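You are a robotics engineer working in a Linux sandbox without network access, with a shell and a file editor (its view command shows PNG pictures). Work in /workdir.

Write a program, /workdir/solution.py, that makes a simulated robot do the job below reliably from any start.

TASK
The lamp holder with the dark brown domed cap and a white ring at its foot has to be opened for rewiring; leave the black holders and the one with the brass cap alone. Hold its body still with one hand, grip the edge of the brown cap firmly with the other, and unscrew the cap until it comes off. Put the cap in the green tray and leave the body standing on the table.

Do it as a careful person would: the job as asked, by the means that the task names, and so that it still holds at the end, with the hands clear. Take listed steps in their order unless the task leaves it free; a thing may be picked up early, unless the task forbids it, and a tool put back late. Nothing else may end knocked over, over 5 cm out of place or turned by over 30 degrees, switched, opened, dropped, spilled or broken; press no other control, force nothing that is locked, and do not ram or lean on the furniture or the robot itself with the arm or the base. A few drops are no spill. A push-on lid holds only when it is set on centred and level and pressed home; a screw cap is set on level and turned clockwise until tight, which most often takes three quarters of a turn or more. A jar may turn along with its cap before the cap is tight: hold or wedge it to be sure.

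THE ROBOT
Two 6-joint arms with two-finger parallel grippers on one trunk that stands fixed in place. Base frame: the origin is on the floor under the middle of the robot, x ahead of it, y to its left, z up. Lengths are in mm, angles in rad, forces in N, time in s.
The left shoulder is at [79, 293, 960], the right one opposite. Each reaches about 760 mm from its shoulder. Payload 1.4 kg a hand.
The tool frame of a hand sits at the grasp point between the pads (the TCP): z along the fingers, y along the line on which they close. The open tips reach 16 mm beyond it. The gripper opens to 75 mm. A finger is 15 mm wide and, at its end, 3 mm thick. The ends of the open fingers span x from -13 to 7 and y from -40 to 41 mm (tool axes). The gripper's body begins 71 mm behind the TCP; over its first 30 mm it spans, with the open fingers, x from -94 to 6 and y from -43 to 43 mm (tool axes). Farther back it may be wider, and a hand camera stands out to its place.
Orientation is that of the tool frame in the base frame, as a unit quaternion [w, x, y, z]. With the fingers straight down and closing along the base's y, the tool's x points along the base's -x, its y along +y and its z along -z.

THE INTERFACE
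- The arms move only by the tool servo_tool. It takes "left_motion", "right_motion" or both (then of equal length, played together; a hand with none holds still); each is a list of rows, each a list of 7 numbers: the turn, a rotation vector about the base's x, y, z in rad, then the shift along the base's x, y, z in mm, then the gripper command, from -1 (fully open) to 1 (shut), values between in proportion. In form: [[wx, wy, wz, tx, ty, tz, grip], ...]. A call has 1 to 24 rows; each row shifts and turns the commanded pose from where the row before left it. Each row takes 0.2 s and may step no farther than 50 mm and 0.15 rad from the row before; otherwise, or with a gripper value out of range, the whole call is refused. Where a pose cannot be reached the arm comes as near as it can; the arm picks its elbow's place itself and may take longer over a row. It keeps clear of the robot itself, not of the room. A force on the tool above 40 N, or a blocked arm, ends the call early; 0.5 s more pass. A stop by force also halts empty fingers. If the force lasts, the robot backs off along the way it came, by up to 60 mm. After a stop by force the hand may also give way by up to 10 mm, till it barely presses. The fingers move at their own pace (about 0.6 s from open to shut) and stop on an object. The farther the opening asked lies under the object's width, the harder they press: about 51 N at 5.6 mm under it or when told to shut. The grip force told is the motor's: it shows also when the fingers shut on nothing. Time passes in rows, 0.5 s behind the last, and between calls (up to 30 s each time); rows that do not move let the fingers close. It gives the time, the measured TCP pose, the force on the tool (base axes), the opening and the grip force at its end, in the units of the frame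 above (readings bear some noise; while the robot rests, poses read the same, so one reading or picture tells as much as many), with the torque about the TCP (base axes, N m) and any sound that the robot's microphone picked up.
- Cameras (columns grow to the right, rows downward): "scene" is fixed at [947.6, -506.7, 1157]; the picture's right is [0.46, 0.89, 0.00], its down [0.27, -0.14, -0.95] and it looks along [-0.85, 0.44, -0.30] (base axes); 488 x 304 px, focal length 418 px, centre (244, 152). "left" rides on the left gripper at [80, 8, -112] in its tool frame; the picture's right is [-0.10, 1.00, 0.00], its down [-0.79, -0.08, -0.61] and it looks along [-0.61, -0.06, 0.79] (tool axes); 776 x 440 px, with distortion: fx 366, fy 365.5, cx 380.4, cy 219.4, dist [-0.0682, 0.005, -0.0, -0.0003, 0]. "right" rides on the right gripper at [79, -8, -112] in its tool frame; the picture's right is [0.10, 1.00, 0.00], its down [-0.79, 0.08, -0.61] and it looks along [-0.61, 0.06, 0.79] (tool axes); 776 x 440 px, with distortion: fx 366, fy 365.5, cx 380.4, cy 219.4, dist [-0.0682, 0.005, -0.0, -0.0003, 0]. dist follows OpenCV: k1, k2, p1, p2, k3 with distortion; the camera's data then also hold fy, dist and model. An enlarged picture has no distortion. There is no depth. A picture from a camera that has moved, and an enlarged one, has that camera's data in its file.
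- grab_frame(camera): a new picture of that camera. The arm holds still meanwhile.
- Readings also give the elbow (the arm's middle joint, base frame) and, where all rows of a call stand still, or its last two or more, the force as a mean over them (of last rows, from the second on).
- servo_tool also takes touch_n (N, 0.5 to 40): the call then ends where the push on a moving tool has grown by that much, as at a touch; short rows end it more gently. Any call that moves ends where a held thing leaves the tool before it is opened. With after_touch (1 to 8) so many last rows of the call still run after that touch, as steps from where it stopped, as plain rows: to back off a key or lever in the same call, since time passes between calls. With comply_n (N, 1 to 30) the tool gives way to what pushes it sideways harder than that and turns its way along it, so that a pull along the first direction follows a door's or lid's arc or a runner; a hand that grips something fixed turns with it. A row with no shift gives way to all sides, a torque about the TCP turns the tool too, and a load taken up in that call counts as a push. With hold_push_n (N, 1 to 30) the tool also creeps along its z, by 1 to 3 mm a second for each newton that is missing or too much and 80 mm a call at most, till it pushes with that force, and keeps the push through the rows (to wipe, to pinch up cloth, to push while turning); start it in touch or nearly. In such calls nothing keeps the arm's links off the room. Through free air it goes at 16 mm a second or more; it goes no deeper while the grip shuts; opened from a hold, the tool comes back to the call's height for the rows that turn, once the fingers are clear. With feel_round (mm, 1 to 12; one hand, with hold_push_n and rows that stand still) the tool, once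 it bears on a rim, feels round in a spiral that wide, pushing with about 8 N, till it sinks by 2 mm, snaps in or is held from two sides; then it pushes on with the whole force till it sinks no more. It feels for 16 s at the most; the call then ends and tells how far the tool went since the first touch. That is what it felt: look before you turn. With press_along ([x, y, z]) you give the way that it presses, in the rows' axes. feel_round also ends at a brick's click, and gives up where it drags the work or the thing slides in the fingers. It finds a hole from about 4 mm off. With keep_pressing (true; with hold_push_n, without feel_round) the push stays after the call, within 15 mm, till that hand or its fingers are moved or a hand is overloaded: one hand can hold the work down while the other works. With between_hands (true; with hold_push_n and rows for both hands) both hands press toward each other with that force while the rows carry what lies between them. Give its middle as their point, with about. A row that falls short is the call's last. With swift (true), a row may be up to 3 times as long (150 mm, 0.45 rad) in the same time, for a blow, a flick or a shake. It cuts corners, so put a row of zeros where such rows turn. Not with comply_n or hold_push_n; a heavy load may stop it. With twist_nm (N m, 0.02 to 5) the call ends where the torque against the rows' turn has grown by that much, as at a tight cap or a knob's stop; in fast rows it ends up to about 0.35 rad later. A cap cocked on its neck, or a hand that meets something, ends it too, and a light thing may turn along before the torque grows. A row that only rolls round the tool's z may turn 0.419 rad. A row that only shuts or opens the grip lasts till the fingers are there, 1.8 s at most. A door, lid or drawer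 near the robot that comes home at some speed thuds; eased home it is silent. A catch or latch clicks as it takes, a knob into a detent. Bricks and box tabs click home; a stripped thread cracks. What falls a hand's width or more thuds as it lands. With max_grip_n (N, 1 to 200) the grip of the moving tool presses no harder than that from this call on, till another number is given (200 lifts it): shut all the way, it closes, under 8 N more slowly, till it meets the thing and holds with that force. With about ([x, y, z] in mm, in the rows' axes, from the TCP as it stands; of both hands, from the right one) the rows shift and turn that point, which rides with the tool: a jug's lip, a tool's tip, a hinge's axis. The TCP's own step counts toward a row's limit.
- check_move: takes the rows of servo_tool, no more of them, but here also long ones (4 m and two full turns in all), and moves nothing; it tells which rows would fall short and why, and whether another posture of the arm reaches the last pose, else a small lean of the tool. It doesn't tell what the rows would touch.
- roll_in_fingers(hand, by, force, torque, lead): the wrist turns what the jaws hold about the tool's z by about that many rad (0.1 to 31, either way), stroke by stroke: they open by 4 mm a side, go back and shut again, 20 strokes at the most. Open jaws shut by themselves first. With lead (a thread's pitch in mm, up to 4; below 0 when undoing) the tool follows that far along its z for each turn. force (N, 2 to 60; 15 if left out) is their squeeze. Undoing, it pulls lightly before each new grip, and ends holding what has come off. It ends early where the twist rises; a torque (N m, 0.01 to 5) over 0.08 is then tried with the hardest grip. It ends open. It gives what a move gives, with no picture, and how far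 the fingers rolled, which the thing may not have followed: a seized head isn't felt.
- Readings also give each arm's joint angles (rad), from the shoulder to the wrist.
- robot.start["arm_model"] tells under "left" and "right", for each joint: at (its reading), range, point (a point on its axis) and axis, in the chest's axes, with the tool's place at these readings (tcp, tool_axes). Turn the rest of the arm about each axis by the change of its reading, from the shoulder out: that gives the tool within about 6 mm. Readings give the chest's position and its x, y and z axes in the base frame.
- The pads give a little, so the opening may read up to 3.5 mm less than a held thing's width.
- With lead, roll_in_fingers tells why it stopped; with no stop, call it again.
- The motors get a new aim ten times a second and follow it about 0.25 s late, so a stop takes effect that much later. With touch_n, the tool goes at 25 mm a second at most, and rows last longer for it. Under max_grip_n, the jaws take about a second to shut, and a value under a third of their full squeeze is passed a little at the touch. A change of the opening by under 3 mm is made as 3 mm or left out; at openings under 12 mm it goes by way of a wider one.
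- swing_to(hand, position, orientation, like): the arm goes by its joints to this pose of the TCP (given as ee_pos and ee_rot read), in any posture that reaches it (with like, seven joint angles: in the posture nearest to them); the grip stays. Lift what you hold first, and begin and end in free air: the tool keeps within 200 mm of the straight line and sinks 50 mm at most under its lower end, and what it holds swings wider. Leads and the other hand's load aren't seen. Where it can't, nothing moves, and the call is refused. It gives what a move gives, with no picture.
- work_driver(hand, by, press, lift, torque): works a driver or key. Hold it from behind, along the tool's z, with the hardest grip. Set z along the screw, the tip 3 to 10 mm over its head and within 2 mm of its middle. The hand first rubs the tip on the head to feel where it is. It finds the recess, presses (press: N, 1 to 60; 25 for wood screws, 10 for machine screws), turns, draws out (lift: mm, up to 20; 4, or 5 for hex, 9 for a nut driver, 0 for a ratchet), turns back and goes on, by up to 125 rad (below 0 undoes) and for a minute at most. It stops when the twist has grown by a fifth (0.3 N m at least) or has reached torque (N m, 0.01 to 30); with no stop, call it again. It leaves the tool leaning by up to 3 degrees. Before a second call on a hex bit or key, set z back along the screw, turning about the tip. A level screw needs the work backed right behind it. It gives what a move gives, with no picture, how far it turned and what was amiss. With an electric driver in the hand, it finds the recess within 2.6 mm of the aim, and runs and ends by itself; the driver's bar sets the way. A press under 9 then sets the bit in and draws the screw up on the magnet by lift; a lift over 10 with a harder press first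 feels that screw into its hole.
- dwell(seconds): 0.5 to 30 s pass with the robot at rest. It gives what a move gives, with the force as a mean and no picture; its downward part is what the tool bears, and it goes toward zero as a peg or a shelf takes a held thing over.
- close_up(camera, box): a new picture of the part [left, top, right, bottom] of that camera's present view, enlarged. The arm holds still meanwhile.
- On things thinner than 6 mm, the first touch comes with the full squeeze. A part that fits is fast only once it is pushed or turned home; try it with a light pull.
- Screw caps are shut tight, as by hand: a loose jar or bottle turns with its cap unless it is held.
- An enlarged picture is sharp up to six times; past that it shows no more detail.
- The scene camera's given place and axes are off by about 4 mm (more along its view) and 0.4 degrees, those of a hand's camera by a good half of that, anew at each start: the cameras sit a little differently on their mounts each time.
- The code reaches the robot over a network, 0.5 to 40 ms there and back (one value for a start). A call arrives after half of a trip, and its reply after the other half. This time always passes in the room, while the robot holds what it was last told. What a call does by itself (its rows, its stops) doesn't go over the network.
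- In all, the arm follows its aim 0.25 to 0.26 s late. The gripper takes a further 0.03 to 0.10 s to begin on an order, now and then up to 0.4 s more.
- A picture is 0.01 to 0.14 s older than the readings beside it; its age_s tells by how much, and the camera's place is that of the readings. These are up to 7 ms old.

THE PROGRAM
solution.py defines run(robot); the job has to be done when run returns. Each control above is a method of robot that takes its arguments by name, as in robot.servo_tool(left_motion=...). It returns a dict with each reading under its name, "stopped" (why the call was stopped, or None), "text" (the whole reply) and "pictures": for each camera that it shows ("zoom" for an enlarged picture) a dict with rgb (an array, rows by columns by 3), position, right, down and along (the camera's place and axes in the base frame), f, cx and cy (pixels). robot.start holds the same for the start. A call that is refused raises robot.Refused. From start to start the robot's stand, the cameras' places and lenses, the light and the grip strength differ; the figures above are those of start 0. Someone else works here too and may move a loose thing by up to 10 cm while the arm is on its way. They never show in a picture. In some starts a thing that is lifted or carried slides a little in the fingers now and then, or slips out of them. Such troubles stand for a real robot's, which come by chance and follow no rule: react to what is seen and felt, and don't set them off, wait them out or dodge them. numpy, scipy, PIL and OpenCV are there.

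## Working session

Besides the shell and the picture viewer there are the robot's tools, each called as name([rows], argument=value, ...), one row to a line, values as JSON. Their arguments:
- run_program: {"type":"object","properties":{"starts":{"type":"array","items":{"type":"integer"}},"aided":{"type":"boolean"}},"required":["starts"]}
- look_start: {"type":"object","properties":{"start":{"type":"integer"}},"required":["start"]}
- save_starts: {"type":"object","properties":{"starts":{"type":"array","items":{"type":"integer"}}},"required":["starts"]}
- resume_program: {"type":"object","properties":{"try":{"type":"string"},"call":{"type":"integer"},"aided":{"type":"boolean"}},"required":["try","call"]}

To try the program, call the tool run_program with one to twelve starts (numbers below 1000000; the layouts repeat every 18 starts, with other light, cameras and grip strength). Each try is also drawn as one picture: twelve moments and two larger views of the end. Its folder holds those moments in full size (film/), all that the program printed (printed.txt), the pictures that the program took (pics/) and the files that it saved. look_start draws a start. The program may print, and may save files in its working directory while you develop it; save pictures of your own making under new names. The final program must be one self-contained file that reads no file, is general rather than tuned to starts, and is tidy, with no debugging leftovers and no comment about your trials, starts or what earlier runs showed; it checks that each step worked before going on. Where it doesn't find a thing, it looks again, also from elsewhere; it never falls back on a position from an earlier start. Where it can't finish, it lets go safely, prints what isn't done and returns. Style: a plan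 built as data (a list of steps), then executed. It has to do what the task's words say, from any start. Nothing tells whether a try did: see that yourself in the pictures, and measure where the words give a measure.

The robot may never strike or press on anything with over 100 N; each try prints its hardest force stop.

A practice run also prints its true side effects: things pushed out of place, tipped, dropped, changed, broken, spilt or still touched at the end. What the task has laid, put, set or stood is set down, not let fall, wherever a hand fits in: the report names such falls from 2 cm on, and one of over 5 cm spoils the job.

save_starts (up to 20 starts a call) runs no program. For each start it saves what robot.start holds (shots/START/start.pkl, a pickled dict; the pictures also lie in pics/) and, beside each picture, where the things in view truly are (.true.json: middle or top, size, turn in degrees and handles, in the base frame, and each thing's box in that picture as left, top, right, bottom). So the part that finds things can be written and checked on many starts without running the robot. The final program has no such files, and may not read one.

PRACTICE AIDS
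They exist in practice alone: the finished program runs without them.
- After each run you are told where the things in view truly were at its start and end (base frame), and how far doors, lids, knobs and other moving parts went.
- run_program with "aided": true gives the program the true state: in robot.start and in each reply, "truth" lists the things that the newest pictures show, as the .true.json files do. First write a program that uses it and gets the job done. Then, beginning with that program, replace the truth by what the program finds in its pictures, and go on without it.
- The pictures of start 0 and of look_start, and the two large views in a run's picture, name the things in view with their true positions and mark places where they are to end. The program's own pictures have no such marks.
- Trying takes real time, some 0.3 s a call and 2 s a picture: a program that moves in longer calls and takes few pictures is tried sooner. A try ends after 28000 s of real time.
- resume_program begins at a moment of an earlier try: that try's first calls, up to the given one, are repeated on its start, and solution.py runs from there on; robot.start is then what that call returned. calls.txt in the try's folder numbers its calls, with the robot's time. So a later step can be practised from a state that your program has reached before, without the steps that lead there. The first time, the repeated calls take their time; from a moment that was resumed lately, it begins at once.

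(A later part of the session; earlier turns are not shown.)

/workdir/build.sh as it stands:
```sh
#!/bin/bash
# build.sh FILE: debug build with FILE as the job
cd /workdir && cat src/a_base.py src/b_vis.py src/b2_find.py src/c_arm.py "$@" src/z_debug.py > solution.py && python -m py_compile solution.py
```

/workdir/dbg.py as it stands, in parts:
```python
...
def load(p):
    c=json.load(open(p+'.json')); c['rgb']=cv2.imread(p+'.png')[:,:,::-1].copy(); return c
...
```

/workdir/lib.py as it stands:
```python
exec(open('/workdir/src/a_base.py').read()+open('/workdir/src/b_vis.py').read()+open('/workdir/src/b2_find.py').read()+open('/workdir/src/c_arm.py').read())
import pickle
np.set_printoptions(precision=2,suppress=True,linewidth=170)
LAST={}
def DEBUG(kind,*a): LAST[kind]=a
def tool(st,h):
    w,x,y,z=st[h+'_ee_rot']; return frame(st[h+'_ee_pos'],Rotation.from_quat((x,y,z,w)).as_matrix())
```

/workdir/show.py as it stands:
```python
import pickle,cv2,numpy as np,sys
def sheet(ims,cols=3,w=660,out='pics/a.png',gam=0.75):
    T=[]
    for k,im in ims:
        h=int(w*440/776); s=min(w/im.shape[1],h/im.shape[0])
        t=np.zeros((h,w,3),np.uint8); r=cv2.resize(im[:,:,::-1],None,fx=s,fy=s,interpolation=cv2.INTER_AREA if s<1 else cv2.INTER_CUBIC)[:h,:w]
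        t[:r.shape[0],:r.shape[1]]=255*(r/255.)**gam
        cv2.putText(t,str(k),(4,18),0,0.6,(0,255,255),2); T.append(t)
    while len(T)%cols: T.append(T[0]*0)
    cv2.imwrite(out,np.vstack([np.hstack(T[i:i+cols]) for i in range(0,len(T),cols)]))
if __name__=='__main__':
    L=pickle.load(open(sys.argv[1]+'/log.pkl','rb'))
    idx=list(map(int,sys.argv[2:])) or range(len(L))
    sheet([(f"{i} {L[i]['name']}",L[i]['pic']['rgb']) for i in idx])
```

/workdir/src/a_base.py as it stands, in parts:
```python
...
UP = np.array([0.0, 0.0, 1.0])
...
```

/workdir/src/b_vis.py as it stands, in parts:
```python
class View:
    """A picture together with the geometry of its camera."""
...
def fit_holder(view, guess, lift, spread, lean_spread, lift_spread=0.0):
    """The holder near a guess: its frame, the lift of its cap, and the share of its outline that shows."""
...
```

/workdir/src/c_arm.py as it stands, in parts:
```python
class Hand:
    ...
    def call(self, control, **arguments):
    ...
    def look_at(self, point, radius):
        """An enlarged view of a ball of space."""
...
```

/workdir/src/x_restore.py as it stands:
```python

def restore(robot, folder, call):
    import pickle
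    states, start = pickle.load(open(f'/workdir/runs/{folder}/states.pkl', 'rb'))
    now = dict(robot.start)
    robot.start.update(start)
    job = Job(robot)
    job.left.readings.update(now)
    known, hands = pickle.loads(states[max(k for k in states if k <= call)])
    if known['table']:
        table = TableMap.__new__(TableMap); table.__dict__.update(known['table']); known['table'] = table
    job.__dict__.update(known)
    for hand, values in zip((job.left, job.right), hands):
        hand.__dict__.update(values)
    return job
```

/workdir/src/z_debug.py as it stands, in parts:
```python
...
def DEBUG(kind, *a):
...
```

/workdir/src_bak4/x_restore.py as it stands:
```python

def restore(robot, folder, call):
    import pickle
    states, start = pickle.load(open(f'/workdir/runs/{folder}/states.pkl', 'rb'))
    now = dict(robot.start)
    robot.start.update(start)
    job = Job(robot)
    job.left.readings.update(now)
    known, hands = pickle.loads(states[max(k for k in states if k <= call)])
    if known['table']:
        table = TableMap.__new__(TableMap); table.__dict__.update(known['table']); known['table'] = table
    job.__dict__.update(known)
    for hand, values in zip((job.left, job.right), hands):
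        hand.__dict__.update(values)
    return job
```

```bash
cd /workdir && cat runs/025_start107/trace.txt | cut -c1-190; python show.py runs/025_start107
```

```text
[0] left sees foot [ 406.2 -203.4  772. ] moved [ 1.2 -2.4 -0. ] axis [-4.6  0.7] lift 3.0 share 0.77
        ~l short [-0.8  0.4 -0.8 -0.5 -1.  -0. ] way [-1  1 -1  1 -1 -1] lead [1.2 1.1 1.2 0.9 1.2 1. ] bias [-0.2  0.1 -0.2 -0.1 -0.2 -0. ]
   #3 l t226 tip [ 401.3 -204.3  805.6] err [-1.5  1.  -1.1] 0.6deg F [-8.8, 5.8, 2.4] M [0.02, -0.07, 0.09] op 48.3
[1] left sees foot [ 407.2 -204.6  770.6] moved [ 1.2 -0.3  0.2] axis [-4.9  3. ] lift 3.07 share 0.74
[1] stroke miss [-2.4 -0.1 -1.3] tip in holder [-2.9 -1.5 35.3]
   #7 l t229 tip [ 398.4 -209.2  809.6] err [-5.4 -4.8  1.3] 2.5deg F [8.8, -8.2, -4.6] M [-0.01, 0.21, -0.65] op 32.3
   #8 l t231 tip [ 396.9 -206.4  812.7] err [ -1.5   2.7 -11.9] 1.4deg F [2.0, -2.1, -5.9] M [-0.15, 0.01, -0.2] op 32.3
[1] pull 15: left 3.1 gain 0.3 openings 32.3 34.3
   #9 l t232 tip [ 397.2 -207.8  808.3] err [-1.1  1.4 -1.3] 0.4deg F [-1.8, 4.8, 4.5] M [0.05, 0.17, -0.28] op 32.3
[2] left sees foot [ 401.6 -201.5  772.8] moved [-4.7  1.9  0.8] axis [-4.8  1.7] lift 2.93 share 0.78
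        ~l short [ 0.   0.2 -1.   1.  -0.7 -0.1] way [-1  1 -1  1 -1 -1] lead [1.2 1.1 1.4 1.1 1.3 1. ] bias [-0.2  0.1 -0.4  0.1 -0.3 -0. ]
   #12 l t234 tip [ 403.7 -203.1  805.4] err [-0.1  1.1 -1.5] 0.3deg F [-9.3, 7.0, 2.5] M [-0.01, -0.08, 0.13] op 48.3
[3] left sees foot [ 406.4 -202.1  771.3] moved [-0.7  2.5  0.7] axis [-7.2  3.3] lift 3.4 share 0.49
[3] stroke miss [ 2.1 -1.7 -2.1] tip in holder [ 1.5 -3.1 34. ]
        ~l short [-0.4 -0.  -1.   0.1 -1.  -0.6] way [ 1 -1  1 -1  1  1] lead [1.1 1.1 1.2 1.1 1.1 0.9] bias [-0.3  0.1 -0.6  0.1 -0.5 -0.1]
   #14 l t236 tip [ 400.4 -199.3  803.5] err [-1.5  2.2 -4.1] 0.8deg F [6.5, -6.3, -4.4] M [0.09, 0.06, -0.04] op 48.3
        ~l short [ 0.3 -0.4  0.3 -0.7  0.4  0. ] way [-1  1 -1  1 -1 -1] lead [1.  1.1 1.1 0.9 1.1 0.9] bias [-0.2  0.  -0.5 -0.  -0.5 -0.1]
   #15 l t237 tip [ 400.9 -200.6  805.1] err [-0.6  0.8 -2.4] 0.5deg F [-6.2, 4.9, 1.7] M [0.0, -0.06, 0.15] op 48.3
[4] left sees foot [ 403.1 -202.8  770.8] moved [-3.3 -0.7 -0.5] axis [-5.6  3.2] lift 3.25 share 0.81
[4] stroke miss [ 1.7  1.6 -2. ] tip in holder [ 1.1  0.2 34.3]
        ~l short [ 0.  -0.5  0.   0.  -0.2  0.4] way [ 1 -1  1 -1  1  1] lead [1.  1.2 1.1 0.9 1.  1. ] bias [-0.2 -0.1 -0.5 -0.  -0.5 -0.1]
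   #17 l t238 tip [ 399.5 -201.5  803.6] err [-0.1  0.7 -3.5] 0.3deg F [4.1, -3.5, -2.3] M [0.03, 0.03, -0.06] op 48.3
        ~l short [ 0.  -0.1 -0.2  0.3 -0.1 -0.4] way [-1  1 -1  1 -1 -1] lead [1.  1.1 1.2 1.  1.  1. ] bias [-0.2 -0.1 -0.5  0.  -0.5 -0.1]
   #18 l t239 tip [ 399.  -201.8  805.9] err [-0.2  0.4 -1.2] 0.2deg F [-6.4, 6.1, 1.9] M [0.0, -0.1, 0.1] op 48.3
[5] left sees foot [ 403.4 -202.6  770.5] moved [ 0.3  0.2 -0.4] axis [-5.4  3.8] lift 3.08 share 0.78
[5] stroke miss [-0.7 -0.1 -0.8] tip in holder [-1.1 -1.5 35.7]
   #22 l t243 tip [ 396.  -206.2  810.2] err [-2.9 -4.3  1.1] 2.3deg F [7.6, -6.6, -3.6] M [0.05, 0.08, -0.61] op 32.0
   #23 l t244 tip [ 395.3 -203.6  814. ] err [ -0.7   2.6 -11.2] 1.6deg F [5.0, -5.0, -6.9] M [-0.19, -0.03, -0.37] op 32.0
[5] pull 15: left 3.8 gain 0.6 openings 32.0 34.3
   #24 l t245 tip [ 396.3 -207.   812.2] err [ 0.3 -0.9  2. ] 0.4deg F [1.0, 0.0, 2.0] M [0.01, 0.01, -0.02] op 32.0
[6] left sees foot [ 401.4 -200.4  773.2] moved [-0.1  1.1  0.5] axis [-4.6  2.5] lift 3.53 share 0.68
        ~l short [-0.3 -0.1  0.5 -0.8 -0.3  0.3] way [-1  1 -1  1 -1 -1] lead [1.1 1.1 1.  0.8 1.1 1. ] bias [-0.2 -0.1 -0.4 -0.1 -0.6 -0.1]
   #27 l t247 tip [ 399.7 -202.1  807. ] err [ 0.  -0.4  0.2] 0.1deg F [-5.6, 5.3, 0.5] M [-0.01, -0.07, 0.08] op 47.9
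[7] left sees foot [ 403.  -202.1  770.9] moved [-0.4  0.5  0.4] axis [-5.4  4.2] lift 3.87 share 0.66
[7] stroke miss [ 0.4 -1.2 -0.4] tip in holder [ 0.  -2.6 36.2]
```

View /workdir/pics/a.png

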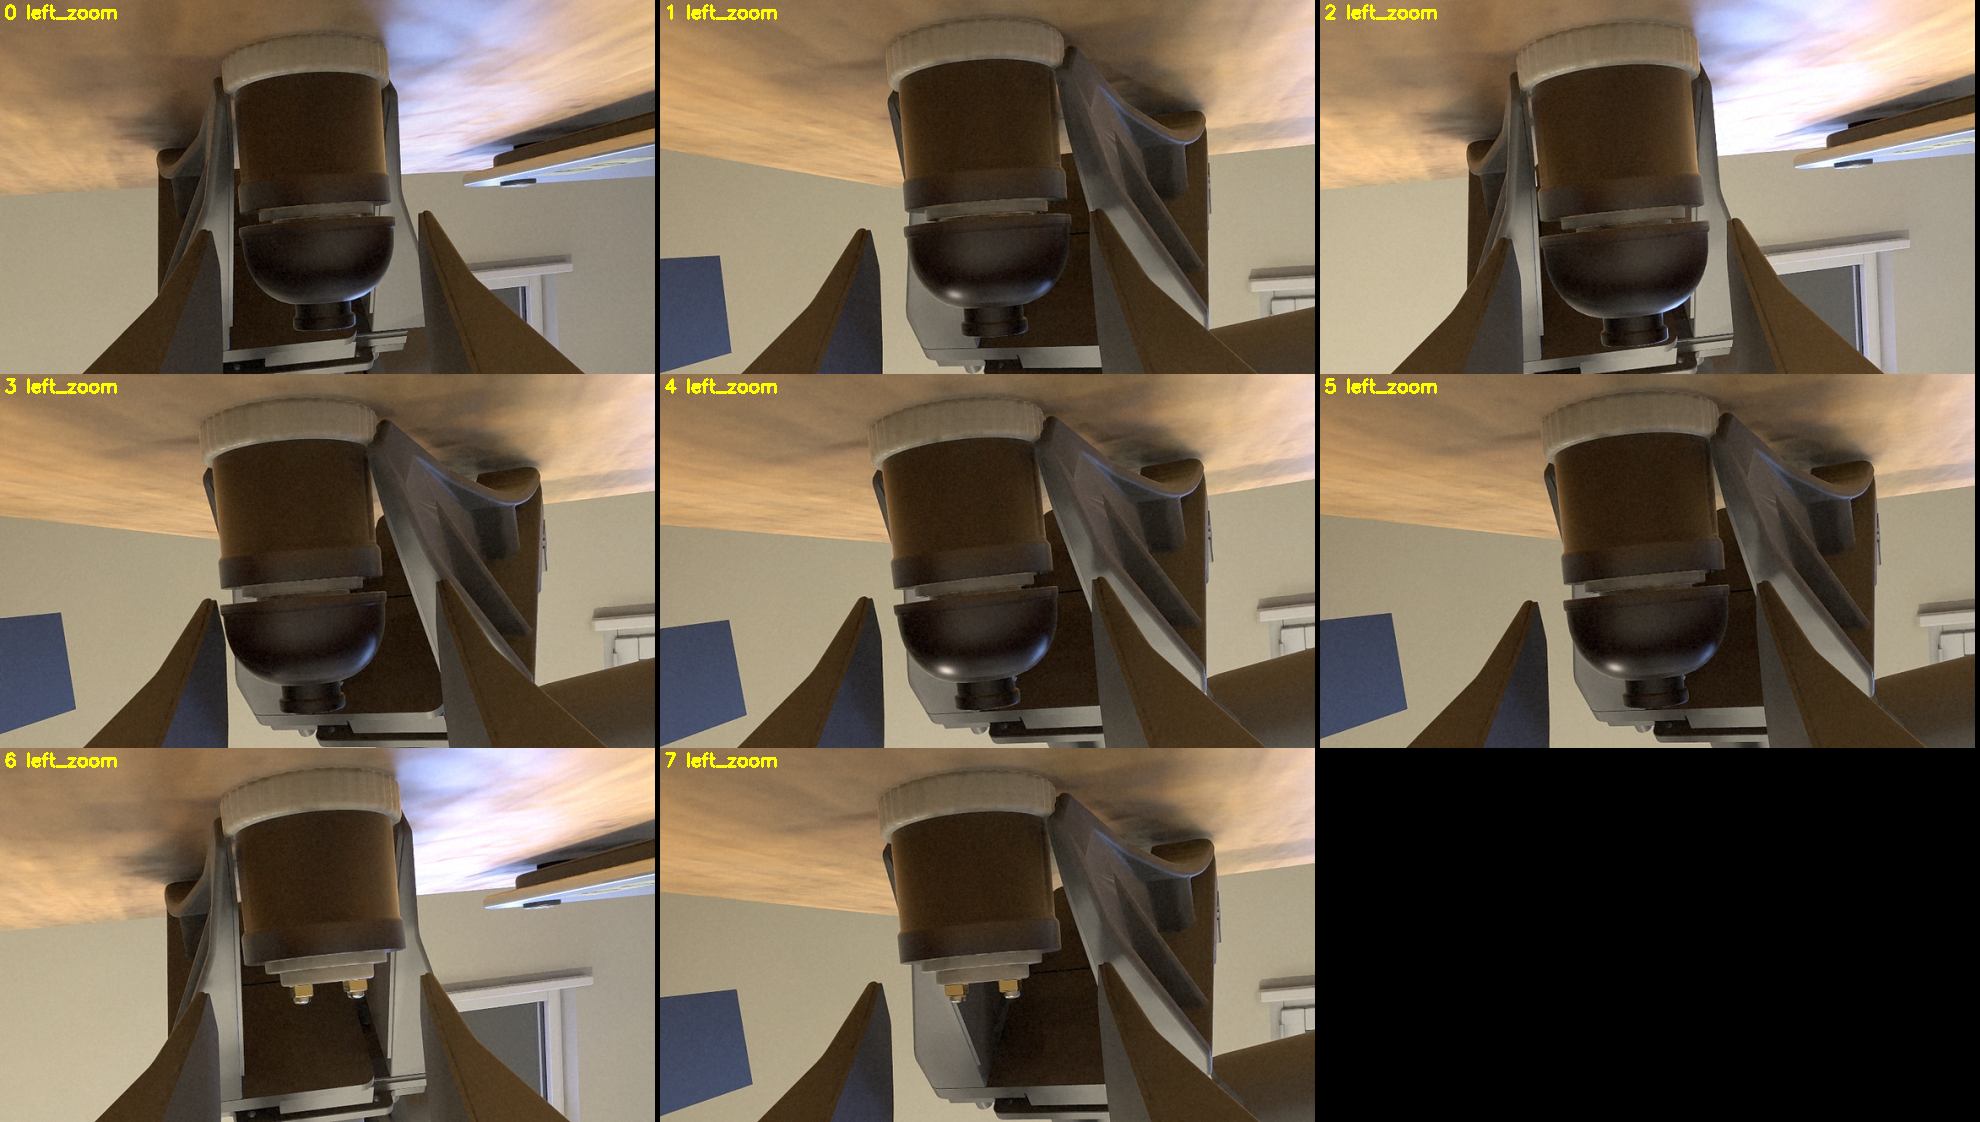

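```bash
cd /workdir && tail -9 runs/025_start107/calls.txt; cat > src/x_explore.py <<'E'

def run(robot):
    job = restore(robot, '019_start107', 238)
    L, R = job.left, job.right
    def go(rows, tag, **k):
        r = L.call('servo_tool', left_motion=rows, **k)
        DEBUG('note', f"{tag:18} tip {L.tip} F {L.readings['left_ft_force']} M {L.readings['left_moment']} op {L.opening} {L.readings['left_gripper_force']} R {R.tip}")
        L.look_at(L.tip, 40)
    DEBUG('note', f'tip {L.tip}')
    L.look_at(L.tip, 40); R.look_at(R.tip + 30 * UP, 40)
    go([[0, 0, 0, 0, 0, 0, 1]] * 3, 'soft', max_grip_n=8)
    go([[0, 0, 0, 0, 0, 0, 1 - 35 / 37.5]] * 3, '35', max_grip_n=8)
    go([[0, 0, 0, 0, 0, 0, 1 - 39 / 37.5]] * 3, '39', max_grip_n=8)
    go([[0, 0, 0, 0, 0, 0, 1 - 48 / 37.5]] * 3, '48', max_grip_n=8)
E
./build.sh src/d_job.py src/x_restore.py src/x_explore.py
```

```text
259 240.8 s servo_tool
260 242.6 s servo_tool
261 243.9 s servo_tool
262 244.8 s servo_tool
263 245.7 s servo_tool
264 245.7 s close_up
265 247.3 s servo_tool
266 247.3 s close_up
267 248.8 s servo_tool
```

resume_program(try="025_start107", call=262)

```text
start 107: the program ran to its end; ended at 250 s after 10 calls; force stops 0; side effects: brown holder/cap tipped; brown holder was pushed out of place; brown holder is still touched; picture: runs/026_start107/film.png
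truly, at the start (base frame, mm): brown lamp holder middle [520.0, -90.0, 780.0], turned 180.0 degrees; sorting tray middle [420.0, 90.0, 774.0], turned 180.0 degrees; sorting tray middle [578.0, 60.0, 774.0], turned 179.0 degrees; brown lamp holder cap middle [520.0, -90.0, 805.0], turned 180.0 degrees; screwdriver middle [545.0, 399.0, 768.0], turned 0.0 degrees; kitchen scale tare button middle [552.0, -345.0, 779.0], slid to -0.0 (shut 0.0, open 2.0)
truly, at the end (base frame, mm): brown lamp holder middle [397.0, -189.0, 781.0], turned -180.0 degrees; brown lamp holder cap middle [405.0, -113.0, 773.0], turned -177.0 degrees; kitchen scale tare button middle [552.0, -345.0, 779.0], slid to -0.0 (shut 0.0, open 2.0); kitchen scale middle [638.0, -290.0, 769.0], turned -90.0 degrees; sorting tray middle [420.0, 90.0, 774.0], turned 180.0 degrees; sorting tray middle [578.0, 60.0, 774.0], turned 179.0 degrees
truly, parts that move: kitchen scale tare button slides from 0 (shut) to 2 (open) mm: -0 at the start, -0 to -0 on the way, -0 at the end
```

```bash
cd /workdir && cat runs/026_start107/trace.txt | cut -c1-190; python show.py runs/026_start107
```

```text
[-1] tip [ 396.1 -206.9  812.2]
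[1] soft               tip [ 395.7 -206.1  811. ] F [0.3, 0.7, 2.7] M [0.05, 0.05, -0.07] op 32.6 9.0 R [ 396.4 -189.3  768.1]
[2] 35                 tip [ 395.5 -205.7  809.2] F [0.3, 1.6, 0.7] M [0.01, 0.01, 0.02] op 35.7 0.0 R [ 396.4 -189.4  768.1]
[3] 39                 tip [ 395.3 -205.6  809. ] F [-1.0, 1.0, 1.8] M [-0.04, -0.03, -0.01] op 38.8 0.1 R [ 396.5 -189.4  768. ]
[4] 48                 tip [ 395.1 -205.3  807.9] F [-1.2, 2.5, 2.2] M [-0.03, -0.05, -0.01] op 47.9 0.1 R [ 396.5 -189.5  768. ]
```

View /workdir/pics/a.png

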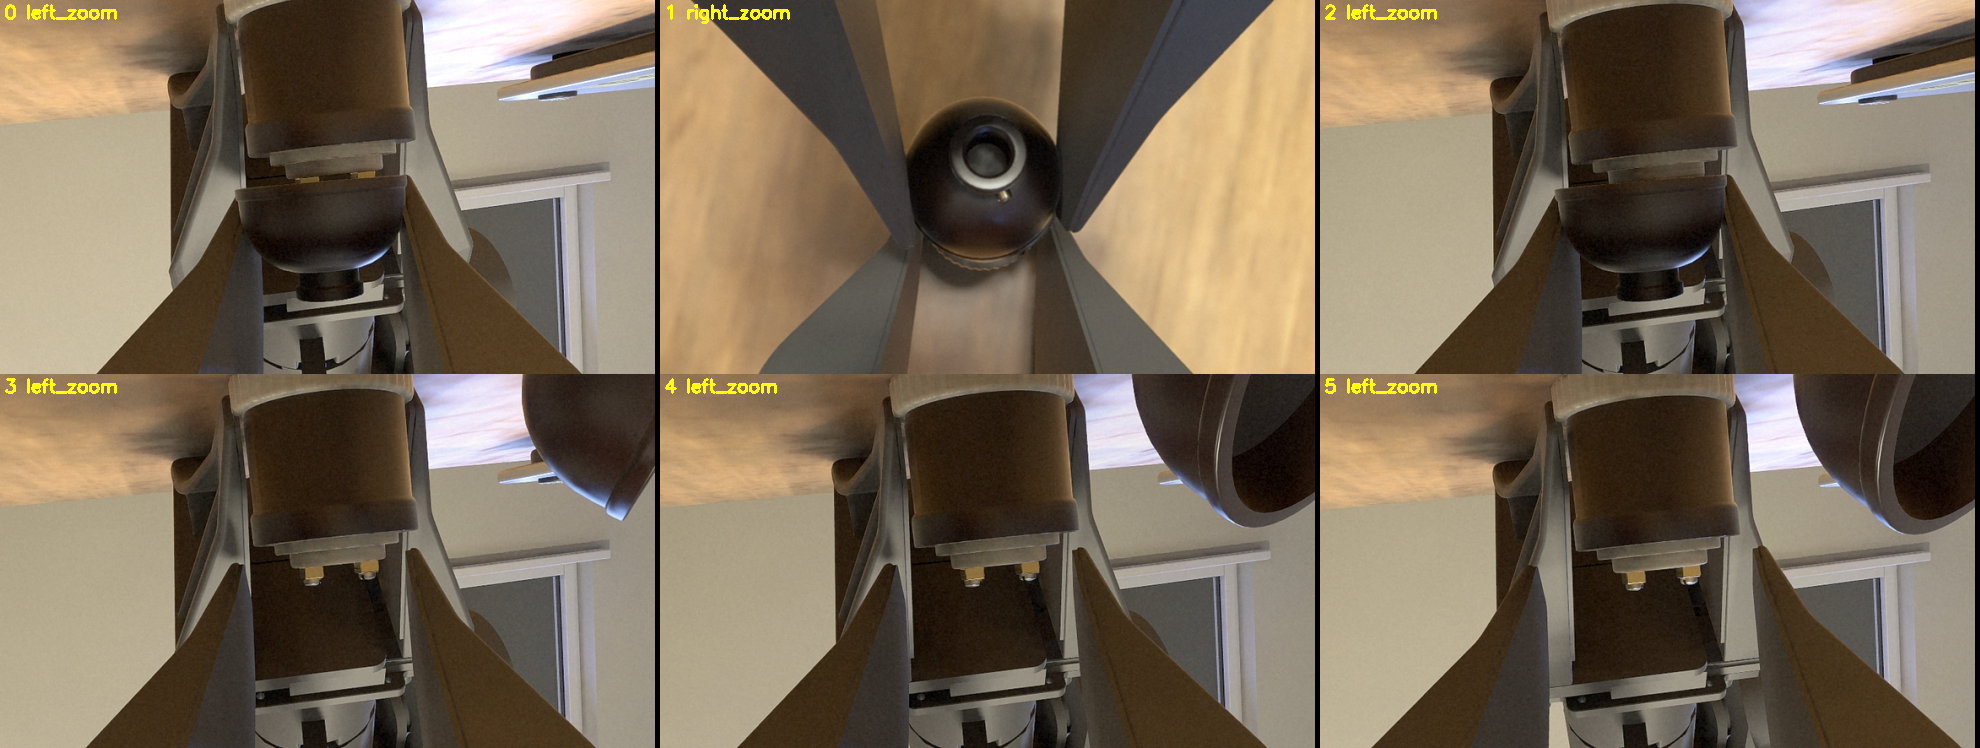

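```bash
cd /workdir && n=$(grep -n "==== lay the cap" runs/019_start14/trace.txt | cut -d: -f1); sed -n "$((n-3)),$((n+22))p" runs/019_start14/trace.txt | cut -c1-150; cat > t34.py <<'E'
from lib import *
import glob
def both(e,tag):
    d=[x for x in e.get('data',[]) if len(x)==6]
    pos,g,lift,sp,ls,lf=d[0]
    v=View(e['pic'],pos-e['pic']['position'])
    f,l,s=fit_holder(v,g,lift or 0.0,sp,ls,0); f2,_,s2=fit_holder(v,f,None,3,3)
    return f'{tag} {e["name"][0]} {s:.2f}/{s2:.2f}'
out=[]
for r in sorted(glob.glob('runs/019_start*')):
    L=pickle.load(open(r+'/log.pkl','rb'))
    for i,e in enumerate(L):
        d=[x for x in e.get('data',[]) if len(x)==6]
        if d and d[0][3]==20 and i<210: out.append(both(e,f'{r[14:]}:{i}'))
print('; '.join(out)); out=[]
L=pickle.load(open('runs/025_start107/log.pkl','rb'))
print([both(L[i],str(i)) for i in (5,6,7)])
for r in sorted(glob.glob('runs/019_start*'))[:3]:
    L=pickle.load(open(r+'/log.pkl','rb'))
    for i,e in enumerate(L):
        d=[x for x in e.get('data',[]) if len(x)==6]
        if d and d[0][2] is None: out.append(both(e,f'{r[14:]}:{i}'))
print('bare', '; '.join(out))
E
python t34.py
```

```text
[60] pull 18: left 12.6 gain 12.6 openings 33.7 34.4
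   #233 l t220 tip [ 339.  -174.3  811.7] err [-1.3  1.  -3.9] 0.5deg F [2.8, -3.4, -3.0] M [0.07, 0.05, 0.07] op 33.7
   #234 l t222 tip [ 335.  -122.6  820.6] err [-0.8  0.2  1.2] 0.3deg F [-4.0, 4.0, 0.3] M [-0.06, -0.03, 0.02] op 33.7
[60] ==== lay the cap in the green tray
   #235 l t225 tip [323.1  71.  804.2] err [-1.1  0.5  0.5] 0.3deg F [2.8, -3.3, -0.8] M [0.03, 0.03, -0.06] op 33.1
[61] tray [321.9  75.5 756.7] yaw 5 share 0.88 n 170
   #237 l t226 tip [321.1  77.2 772.4] err [-0.8  1.7 -3.3] 0.5deg F [-0.1, -1.0, 1.5] M [0.03, 0.04, -0.01] op 33.1
   #238 l t228 tip [321.6  76.9 769.1] err [ 0.5 -0.4 -0.3] 0.3deg F [-2.2, 1.3, 4.6] M [0.06, 0.05, 0.0] op 33.1
   #239 l t229 tip [324.3  75.  768.6] err [ 3.2 -2.3  2.3] 0.9deg F [-2.6, 1.6, 5.7] M [0.06, 0.02, -0.01] op 32.9
   #240 l t230 tip [327.8  72.8 767.9] err [ 6.7 -4.4  4.6] 1.8deg F [-1.1, 0.5, 5.3] M [0.1, 0.0, 0.05] op 32.9
[61] cap down, tip in tray [ 6.2 -2.9 11.7]
   #243 l t233 tip [295.7 111.2 830.4] err [ 0.4 -0.1  0.3] 0.3deg F [3.2, -3.9, -2.7] M [-0.03, -0.08, 0.04] op 52.0
[61] ==== let go of the body
   #245 r t237 tip [ 338.2 -188.4  866.7] err [-0.2 -0.3 -0.1] 0.2deg F [-1.6, 0.6, -3.1] M [-0.04, -0.02, -0.05] op 55.4
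[61] ==== see the cap lie in the tray
   #247 l t239 tip [269.6 122.4 880.7] err [0.8 1.3 2.8] 0.4deg F [0.3, 1.5, -3.8] M [-0.06, -0.06, -0.08] op 75.1
[63] left sees cap [325.   69.  773.5] moved [ 3.  -2.6  6.8] axis [ 0.3  0.5 10. ] share 0.69
[64] tray [330.3  68.2 750.9] yaw 4 share 0.91 n 125
[64] ==== stand the body back in its place
   #251 l t241 tip [260.4 260.7 974. ] err [ 0.4  0.7 -1. ] 0.7deg F [-4.3, 0.8, -4.3] M [-0.02, -0.05, -0.01] op 75.1
   #253 r t246 tip [ 276.5 -220.1  878.2] err [1.  0.6 2.6] 0.6deg F [2.1, 2.0, 1.8] M [0.04, 0.11, -0.02] op 75.1
[66] right sees foot [ 351.4 -196.   761.1] moved [2.3 0.4 0.8] axis [-1.   2.5] lift None share 0.79
   #257 r t249 tip [ 303.8 -212.   852.6] err [-0.8 -0.  -0.3] 0.5deg F [0.6, -0.7, 0.5] M [-0.02, -0.01, 0.05] op 55.1
[67] right sees foot [ 350.3 -195.3  761.4] moved [-1.1  0.7  0.3] axis [-1.   2.6] lift None share 0.77
   #259 r t251 tip [ 322.9 -204.9  820. ] err [-2.1 -1.3 -0.4] 0.4deg F [-1.2, 0.5, 2.6] M [0.02, 0.07, -0.03] op 55.1
[68] right sees foot [ 349.  -194.3  761.5] moved [-1.3  1.   0.1] axis [-1.1  2.2] lift None share 0.84
100:6 r 0.72/0.48; 100:14 l 0.74/0.53; 100:15 l 0.76/0.57; 101:5 r 0.78/0.47; 101:14 l 0.69/0.50; 101:15 l 0.75/0.54; 102:5 r 0.81/0.51; 102:14 l 0.69/0.48; 102:15 l 0.67/0.48; 103:5 r 0.76/0.43; 103:14 l 0.83/0.62; 103:15 l 0.81/0.59; 103:131 r 0.77/0.47; 103:135 l 0.81/0.59; 103:136 l 0.82/0.63; 103:158 r 0.79/0.45; 103:166 r 0.79/0.47; 103:175 l 0.79/0.59; 103:176 l 0.81/0.59; 103:198 r 0.80/0.47; 103:202 l 0.46/0.42; 103:208 r 0.80/0.48; 104:5 r 0.81/0.49; 104:14 l 0.81/0.59; 104:15 l 0.81/0.59; 105:5 r 0.78/0.49; 105:14 l 0.68/0.50; 105:15 l 0.72/0.48; 106:5 r 0.83/0.51; 106:14 l 0.75/0.55; 106:15 l 0.78/0.55; 107:5 r 0.76/0.45; 107:14 l 0.82/0.60; 107:15 l 0.80/0.58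; 107:135 r 0.75/0.49; 107:139 l 0.49/0.61; 107:140 l 0.84/0.63; 108:6 r 0.78/0.48; 108:14 l 0.73/0.55; 108:15 l 0.82/0.58; 109:5 r 0.77/0.48; 109:14 l 0.80/0.58; 109:15 l 0.77/0.57; 14:5 r 0.81/0.49; 14:14 l 0.75/0.56; 14:15 l 0.74/0.54; 17:5 r 0.79/0.48; 17:14 l 0.71/0.51; 17:15 l 0.74/0.52
['5 l 0.79/0.68', '6 l 0.60/0.81', '7 l 0.61/0.73']
bare 100:69 r 0.42/0.83; 100:70 r 0.40/0.81; 100:71 r 0.45/0.80; 100:72 r 0.53/0.85; 100:73 r 0.56/0.73; 100:74 r 0.50/0.79; 101:66 r 0.47/0.82; 101:67 r 0.46/0.84; 101:68 r 0.50/0.81; 101:69 r 0.54/0.83; 101:70 r 0.52/0.73; 101:71 r 0.56/0.80; 102:66 r 0.47/0.85; 102:67 r 0.45/0.86; 102:68 r 0.50/0.83; 102:69 r 0.58/0.80; 102:70 r 0.38/0.74; 102:71 r 0.55/0.77
```

```bash
cd /workdir && cat build.sh && wc -l src/*.py && cat src/d_job.py
```

```text
#!/bin/bash
# build.sh FILE: debug build with FILE as the job
cd /workdir && cat src/a_base.py src/b_vis.py src/b2_find.py src/c_arm.py "$@" src/z_debug.py > solution.py && python -m py_compile solution.py
  107 src/a_base.py
  172 src/b2_find.py
  265 src/b_vis.py
  234 src/c_arm.py
  388 src/d_job.py
  283 src/old_job.py
  232 src/old_vis.py
  218 src/x_arm.py
   14 src/x_explore.py
   15 src/x_restore.py
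   61 src/z_debug.py
 1989 total


# Where the fingertips go to rest, and to look over the table.
PARKS = {"left": (260, 260, 975), "right": (260, -260, 975)}
LOOKOUTS = {"left": [(230, 170), (360, 170), (330, 40), (330, 340)],
            "right": [(230, -170), (360, -170), (360, -20), (300, -90), (360, -340), (450, -170)]}
# A table is about so high, give or take so much.
TABLE_LEVEL = (750, 80)
# Places and azimuths of the holding hand at which both arms have room in their joints and keep off the trunk.
BENCH = [(x, y, azimuth) for x in range(340, 401, 10) for y in range(-220, -129, 10) for azimuth in (-85, -70)]

# Grips as lean, height of the fingertips and their reach past the thing's axis.
CARRY_GRIP = (-35, 14, 5)
BODY_GRIP = (38, 11, 4)
CAP_GRIP = (-61, 35.3, 1.5)
LOOSE_CAP_GRIP = (-30, 1, -2)
# The cap hand's azimuth against the holding hand's at the ends of a stroke.
STROKE = (-18, 12)
TRAY_LEAN = -38
GENTLE, FIRM, FULL = 25, 35, 200

# What is known of the cap.
ON, HELD, LOOSE, IN_TRAY = "on the holder", "in the hand", "let go", "seen in the tray"


def footprint(spot, azimuth):
    """Points of the table above which the two hands are low while they work at a spot."""
    holding = [along * heading(azimuth) + side * min(55, 35 + along / 3) * heading(azimuth + 90)
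               for along in (-20, 15, 50, 85, 115) for side in (-1, 0, 1)]
    turning = [-radius * heading(azimuth + swing) for radius in (60, 110, 155, 195) for swing in (-22, -3, 16)]
    return spot + np.array(holding + turning)


class Job:
    """What is known of the work so far, and the steps that do it.

    The right hand knows the holder, its home and the table; the left one knows the tray, and the holder as "across".
    """

    def __init__(self, robot):
        readings = dict(robot.start)
        self.left, self.right = Hand(robot, "left", readings), Hand(robot, "right", readings)
        self.cap, self.lift = ON, 0.0
        self.holder = self.home = self.tray = self.table = self.azimuth = self.across = None

    def park(self, hand):
        hand.move(posture(0, -10, PARKS[hand.name]))

    def lookouts(self, hand):
        """Takes a hand from one lookout to the next."""
        for x, y in LOOKOUTS[hand.name]:
            with suppress(Trouble):
                hand.move(posture(0, -10, (x, y, PARKS[hand.name][2])))
            yield hand.look()

    def clear(self, hand):
        """Sets down whatever a hand holds and takes it away from the work."""
        if hand.tip[2] < PARKS[hand.name][2] - 100:
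            with suppress(Trouble):
                if hand.holding:
                    hand.touch_down(60)
            with suppress(Trouble):
                hand.draw_back()
            hand.move(raised(hand.pose, 40), 12)
        self.park(hand)

    def clear_hands(self):
        self.clear(self.left)
        self.clear(self.right)

    def let_go(self):
        """Leaves the work safely after a setback; where things are has to be found anew."""
        for hand in (self.left, self.right):
            with suppress(Trouble):
                self.clear(hand)
        self.cap = LOOSE if self.cap == HELD else self.cap

    def check_cameras(self):
        for hand in (self.left, self.right):
            self.park(hand)
            hand.set_opening(45)
        for hand in (self.left, self.right):
            for shift in (0, -40, 60, 120):
                hand.move(posture(0, -10, PARKS[hand.name] + shift * heading(45 * np.sign(hand.base[1]))))
                if hand.calibrate():
                    break
            else:
                raise Trouble(f"the {hand.name} fingertips do not show clearly")
            hand.set_opening(75)

    def tray_pose(self, height):
        """The cap hand over the middle of the tray."""
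        azimuth = np.clip(self.left.azimuth_to(self.tray[:3, 3]), -80, -50)
        return posture(azimuth, TRAY_LEAN, self.tray[:3, 3] + height * UP)

    def off_tray(self, points):
        """How far points are outside the tray's walls; below zero within them."""
        return (np.abs(place(np.linalg.inv(self.tray), points)) - TRAY / 2)[..., :2].max(-1)

    def find_tray(self):
        hand = self.left
        hand.set_opening(75)
        for view in self.lookouts(hand):
            with suppress(Trouble):
                self.tray = fit_tray(view, *TABLE_LEVEL)
                hand.move(backed(self.tray_pose(50), 70))
                self.tray = fit_tray(hand.look(), self.tray[2, 3], 25)
                self.park(hand)
                return
        raise Trouble("the green tray is nowhere to be seen")

    def find_holder(self):
        """Looks for the holder; once work on its cap has begun, also for its bare body."""
        hand, views, holder = self.right, [], None
        hand.set_opening(75)
        feet = np.array([floor_grid((520, -100, self.tray[2, 3] + rise), 440, 5.0) for rise in (-40, -15, 10)])
        for view in self.lookouts(hand):
            views.append(view)
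            holder = hand.seek(view, feet, self.lift) if holder is None else holder
            if holder is not None and len(views) > 1:
                self.holder, self.table = holder, TableMap(views, holder[:3, 3])
                return
        if self.across is None:
            raise Trouble("the brown holder is nowhere to be seen")
        self.find_body()
        self.cap, self.lift = LOOSE, None
        self.park(hand)

    def find_body(self):
        for spot in self.right.survey(self.holder[:3, 3], self.home):
            with suppress(Trouble):
                self.holder, _ = self.right.locate(frame(spot), 24, 4, None, least=0.6)
                return
        raise Trouble("the body is nowhere to be seen")

    def carry_grip(self, foot):
        return grasp(self.right.azimuth_to(foot), *CARRY_GRIP)

    def carry(self, goal):
        """Takes the holder up with the right hand and stands it with its foot at a goal."""
        hand, grip = self.right, self.carry_grip(self.holder[:3, 3])
        hand.set_opening(55)
        start = hand.approach(self.holder, grip, -grip[:3, 2], ((95, 30), (55, 10), (14, 5)), self.lift)
        hand.settle(start @ grip, 6)
        hand.take(GENTLE, "the holder")
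        self.home = start[:3, 3] if self.home is None else self.home
        height = 14 if self.table.clearances(np.linspace(start[:3, 3], goal, 30)).min() > 30 else 40
        goal = frame((*goal[:2], start[2, 3]), start[:3, :3])
        in_hand = np.linalg.inv(hand.pose) @ start
        hand.move(raised(hand.pose, height), 6)
        hand.check_hold("the holder")
        hand.move(raised(goal @ self.carry_grip(goal[:3, 3]), height), 12)
        hand.check_hold("the holder")
        held, _ = hand.locate(hand.pose @ in_hand, 14, 8, self.lift)
        in_hand = np.linalg.inv(hand.pose) @ held
        hand.move(raised(goal, 7) @ np.linalg.inv(in_hand), 5, free=False)
        if not hand.touch_down(25):
            raise Trouble("the holder meets no table")
        hand.set_opening(55)
        self.holder, _ = hand.locate(hand.pose @ in_hand, 10, 4, self.lift)
        hand.draw_back()

    def bring_holder(self):
        foot = self.holder[:3, 3]

        def merit(place_on_bench):
            spot = np.array([*place_on_bench[:2], foot[2]])
            room = np.minimum(self.table.clearances(footprint(spot, place_on_bench[2])), 36)
            return room.min() + room.mean() - 0.04 * np.linalg.norm(spot - foot)

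        x, y, self.azimuth = best = max(BENCH, key=merit)
        DEBUG('note', f'bench {best} merit {merit(best)}')
        if np.hypot(x - foot[0], y - foot[1]) > 20:
            self.carry(np.array([x, y, foot[2]]))

    def cap_grip(self, swing):
        """A grip at the cap's edge; as the cap rises, the fingertips come to lie lower on it."""
        return raised(grasp(self.azimuth + swing, *CAP_GRIP), 0.35 * self.lift)

    def hold_body(self):
        left, right = self.left, self.right
        grip, facing = grasp(self.azimuth, *BODY_GRIP), self.cap_grip(np.mean(STROKE))
        right.set_opening(55)
        holder = right.approach(self.holder, grip, UP, ((105, 30),), self.lift)
        self.home = holder[:3, 3] if self.home is None else self.home
        left.move(posture(self.azimuth, -44, holder[:3, 3] - 115 * heading(self.azimuth) + 100 * UP))
        left.set_opening(55)
        feet = np.array([floor_grid(holder[:3, 3] + rise * UP, 70, 4.0) for rise in (-25, 0, 25, 50)])
        across = left.seek(left.look(), feet, self.lift)
        if across is None:
            raise Trouble("the left camera does not find the holder")
        self.across = left.approach(across, facing, -facing[:3, 2], ((90, 20), (55, 10)), self.lift)
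        holder = right.approach(holder, grip, UP, ((60, 10), (25, 5), (8, 3)), self.lift)
        right.settle(raised(holder @ grip, 8))
        right.touch_down(25)
        holder, _ = right.locate(holder, 3, 3, self.lift)
        tip = place(np.linalg.inv(holder), right.tip)
        DEBUG('note', f'tip in holder {tip}')
        if not 4 < tip[2] < 16:
            raise Trouble("the holding fingers do not get down to the foot")
        right.take(FULL, "the body")
        self.holder, _ = right.locate(holder, 6, 3, self.lift)
        right.follow([raised(right.pose, -4)])

    def comes_off(self):
        """Pulls lightly at the cap and tells whether it parts from the body."""
        left, right = self.left, self.right
        start, gap = left.pose, left.tip[2] - right.tip[2]
        for pull, least in ((15, 2.2), (24, 4), (33, 9)):
            left.move(raised(start, pull), 4, free=False)
            gain = left.tip[2] - right.tip[2] - gap
            DEBUG('note', f'pull {pull}: left {left.tip[2] - place(start, TIP)[2]:.1f} gain {gain:.1f} openings {left.opening} {right.opening}')
            if gain > 11:
                break
            if gain < least:
                left.move(start, 4, free=False)
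                return False
        left.check_hold("the cap")
        right.check_hold("the body")
        return True

    def line_up(self, holder):
        """Swings the open fingers to the start of a stroke till they are at the cap's edge; returns the holder's frame."""
        hand = self.left
        for _ in range(6):
            hand.move(holder @ self.cap_grip(STROKE[0]), 10)
            holder, self.lift = hand.locate(holder, 3, 2, self.lift, 0.7)
            miss = hand.tip - place(holder @ self.cap_grip(STROKE[0]), TIP)
            DEBUG('note', f'stroke miss {miss} tip in holder {place(np.linalg.inv(holder), hand.tip)}')
            if abs(miss[2]) < 1.9 and np.linalg.norm(miss) < 3.2:
                return holder
            hand.move(holder @ self.cap_grip(np.mean(STROKE)), 10)
        raise Trouble("the fingers do not get to the cap's edge")

    def unscrew_cap(self):
        left, right = self.left, self.right
        first, last, facing = (self.cap_grip(swing) for swing in (*STROKE, np.mean(STROKE)))
        self.across = left.approach(self.across, facing, -facing[:3, 2], ((28, 8),), self.lift)
        at_last = left.approach(self.across, last, -last[:3, 2], ((12, 6), (2, 3)), self.lift)
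        left.set_opening(48)
        at_first = left.approach(self.across, first, UP, ((4, 8),), self.lift)
        left.move(at_last @ last, 10)
        for stroke in range(60):
            at_first = self.line_up(at_first)
            left.take(FULL if self.lift < 0.8 else FIRM, "the cap")
            left.move(at_last @ self.cap_grip(STROKE[1]), 8, free=False)
            right.check_hold("the body")
            if (stroke > 8 or self.lift > 1.5) and self.comes_off():
                break
            left.set_opening(48)
            at_last, self.lift = left.locate(at_last, 3, 2, self.lift, 0.7)
        else:
            raise Trouble("the cap does not come off")
        self.cap, self.lift = HELD, None
        DEBUG('state', self)
        left.move(frame(-22 * heading(self.azimuth) - UP) @ left.pose, 6)
        left.move(posture(self.azimuth, TRAY_LEAN, place(self.across, 53 * UP - 80 * heading(self.azimuth))), 8)

    def find_cap(self):
        """The frame of the loose cap, sought from the tray back to the body."""
        hand = self.left
        for spot in hand.survey(self.tray[:3, 3], np.append(self.across[:2, 3], self.tray[2, 3])):
            with suppress(Trouble):
                cap = hand.locate_cap(cap_rests(spot), 16)
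                with suppress(Trouble):
                    self.tray = fit_tray(hand.look(), self.tray[2, 3], 6)
                return cap
        raise Trouble("the cap is nowhere to be seen")

    def fetch_cap(self):
        hand, cap = self.left, self.find_cap()
        foot = cap_foot(cap)
        if self.off_tray(foot) < 0:
            self.cap = IN_TRAY
            return

        def room(azimuth):
            fingers = np.array([foot + along * heading(azimuth) + side * heading(azimuth + 90)
                                for along in (-18, 0, 18) for side in (-36, -26, 26, 36)])
            off_body = np.linalg.norm((fingers - self.across[:3, 3])[:, :2], axis=1) - BODY[0, 0]
            return min(off_body.min(), self.off_tray(fingers).min(), 15)

        azimuth = max(hand.azimuth_to(foot) + np.array([0, -15, 15, -30, 30, -45, 45]), key=room)
        DEBUG('note', f'fetch azimuth {azimuth:.0f} room {room(azimuth):.0f}')
        grip = grasp(azimuth, *LOOSE_CAP_GRIP)
        hand.set_opening(58)
        for distance, spread in ((100, 18), (50, 12), (16, 8)):
            hand.settle(backed(frame(cap_foot(cap)) @ grip, distance), 15, 2 + distance / 25)
            cap = hand.locate_cap([cap], spread)
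        hand.move(raised(frame(cap_foot(cap)) @ grip, 6), 6)
        if not hand.touch_down(20) or hand.tip[2] > cap_foot(cap)[2] + 10:
            raise Trouble("the fingers do not get down beside the cap")
        hand.take(FIRM, "the cap")
        self.cap = HELD
        hand.move(raised(hand.pose, 46), 6)

    def reach_tray(self):
        """Takes the cap over the middle of the tray, wherever that stands by now."""
        hand, misses = self.left, 0
        for _ in range(6):
            way = self.tray_pose(50)
            hand.move(frame(65 * misses * unit(way[:3, 2] * (-1, -1, 0))) @ way, 15)
            hand.check_hold("the cap")
            try:
                self.tray, misses = fit_tray(hand.look(), self.tray[2, 3], 6), 0
            except Trouble:
                misses += 1
            if misses > 2:
                break
            if not misses and tip_gap(hand.pose, self.tray_pose(50)) < 14:
                return True
        return False

    def lay_cap(self):
        hand, start = self.left, self.left.pose
        hand.check_hold("the cap")
        if not self.reach_tray():
            hand.move(start, 15)
            raise Trouble("the green tray is not where it was seen")
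        hand.move(self.tray_pose(19), 6, free=False)
        if not hand.touch_down(25):
            raise Trouble("the cap does not meet the tray's floor")
        DEBUG('note', f'cap down, tip in tray {hand.tip - self.tray[:3, 3]}')
        self.cap = LOOSE
        hand.draw_back()

    def release_body(self):
        if self.right.holding:
            self.right.set_opening(55)
            self.right.move(raised(self.right.pose, 100), 12)

    def check_cap(self):
        if self.off_tray(self.find_cap()[:3, 3]) > 0:
            raise Trouble("the cap lies outside the tray")
        self.cap = IN_TRAY

    def return_body(self):
        self.park(self.left)
        self.find_body()
        if np.linalg.norm(self.holder[:2, 3] - self.home[:2]) > 25:
            self.carry(self.home)


Step = namedtuple("Step", "name action when")

# Each step is taken while the cap is in one of the states named for it. After a setback the plan begins anew.
PLAN = [
    Step("check the hand cameras", Job.check_cameras, {ON}),
    Step("find the green tray", Job.find_tray, {ON, LOOSE}),
    Step("find the brown holder", Job.find_holder, {ON}),
    Step("stand the holder where both hands fit", Job.bring_holder, {ON}),
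    Step("hold the body", Job.hold_body, {ON}),
    Step("unscrew the cap", Job.unscrew_cap, {ON}),
    Step("pick up the loose cap", Job.fetch_cap, {LOOSE}),
    Step("lay the cap in the green tray", Job.lay_cap, {HELD}),
    Step("let go of the body", Job.release_body, {LOOSE}),
    Step("see the cap lie in the tray", Job.check_cap, {LOOSE}),
    Step("stand the body back in its place", Job.return_body, {IN_TRAY}),
    Step("take the hands away", Job.clear_hands, {IN_TRAY}),
]
ATTEMPTS = 8


def execute(job, plan):
    """Goes through a plan once; returns the steps that are left after a setback."""
    for index, step in enumerate(plan):
        if job.cap in step.when:
            DEBUG('note', f'==== {step.name}')
            DEBUG('state', job)
            try:
                step.action(job)
            except Trouble as trouble:
                print(f"Could not {step.name}: {trouble}")
                DEBUG('note', f'TROUBLE {trouble}')
                DEBUG('state', job)
                job.let_go()
                return plan[index:]
    return []


def run(robot):
    job = Job(robot)
    for _ in range(ATTEMPTS):
        undone = execute(job, PLAN)
        if not undone:
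            print("The cap lies in the green tray and the body stands on the table.")
            return
    print("Not done:", "; ".join(step.name for step in undone))
```

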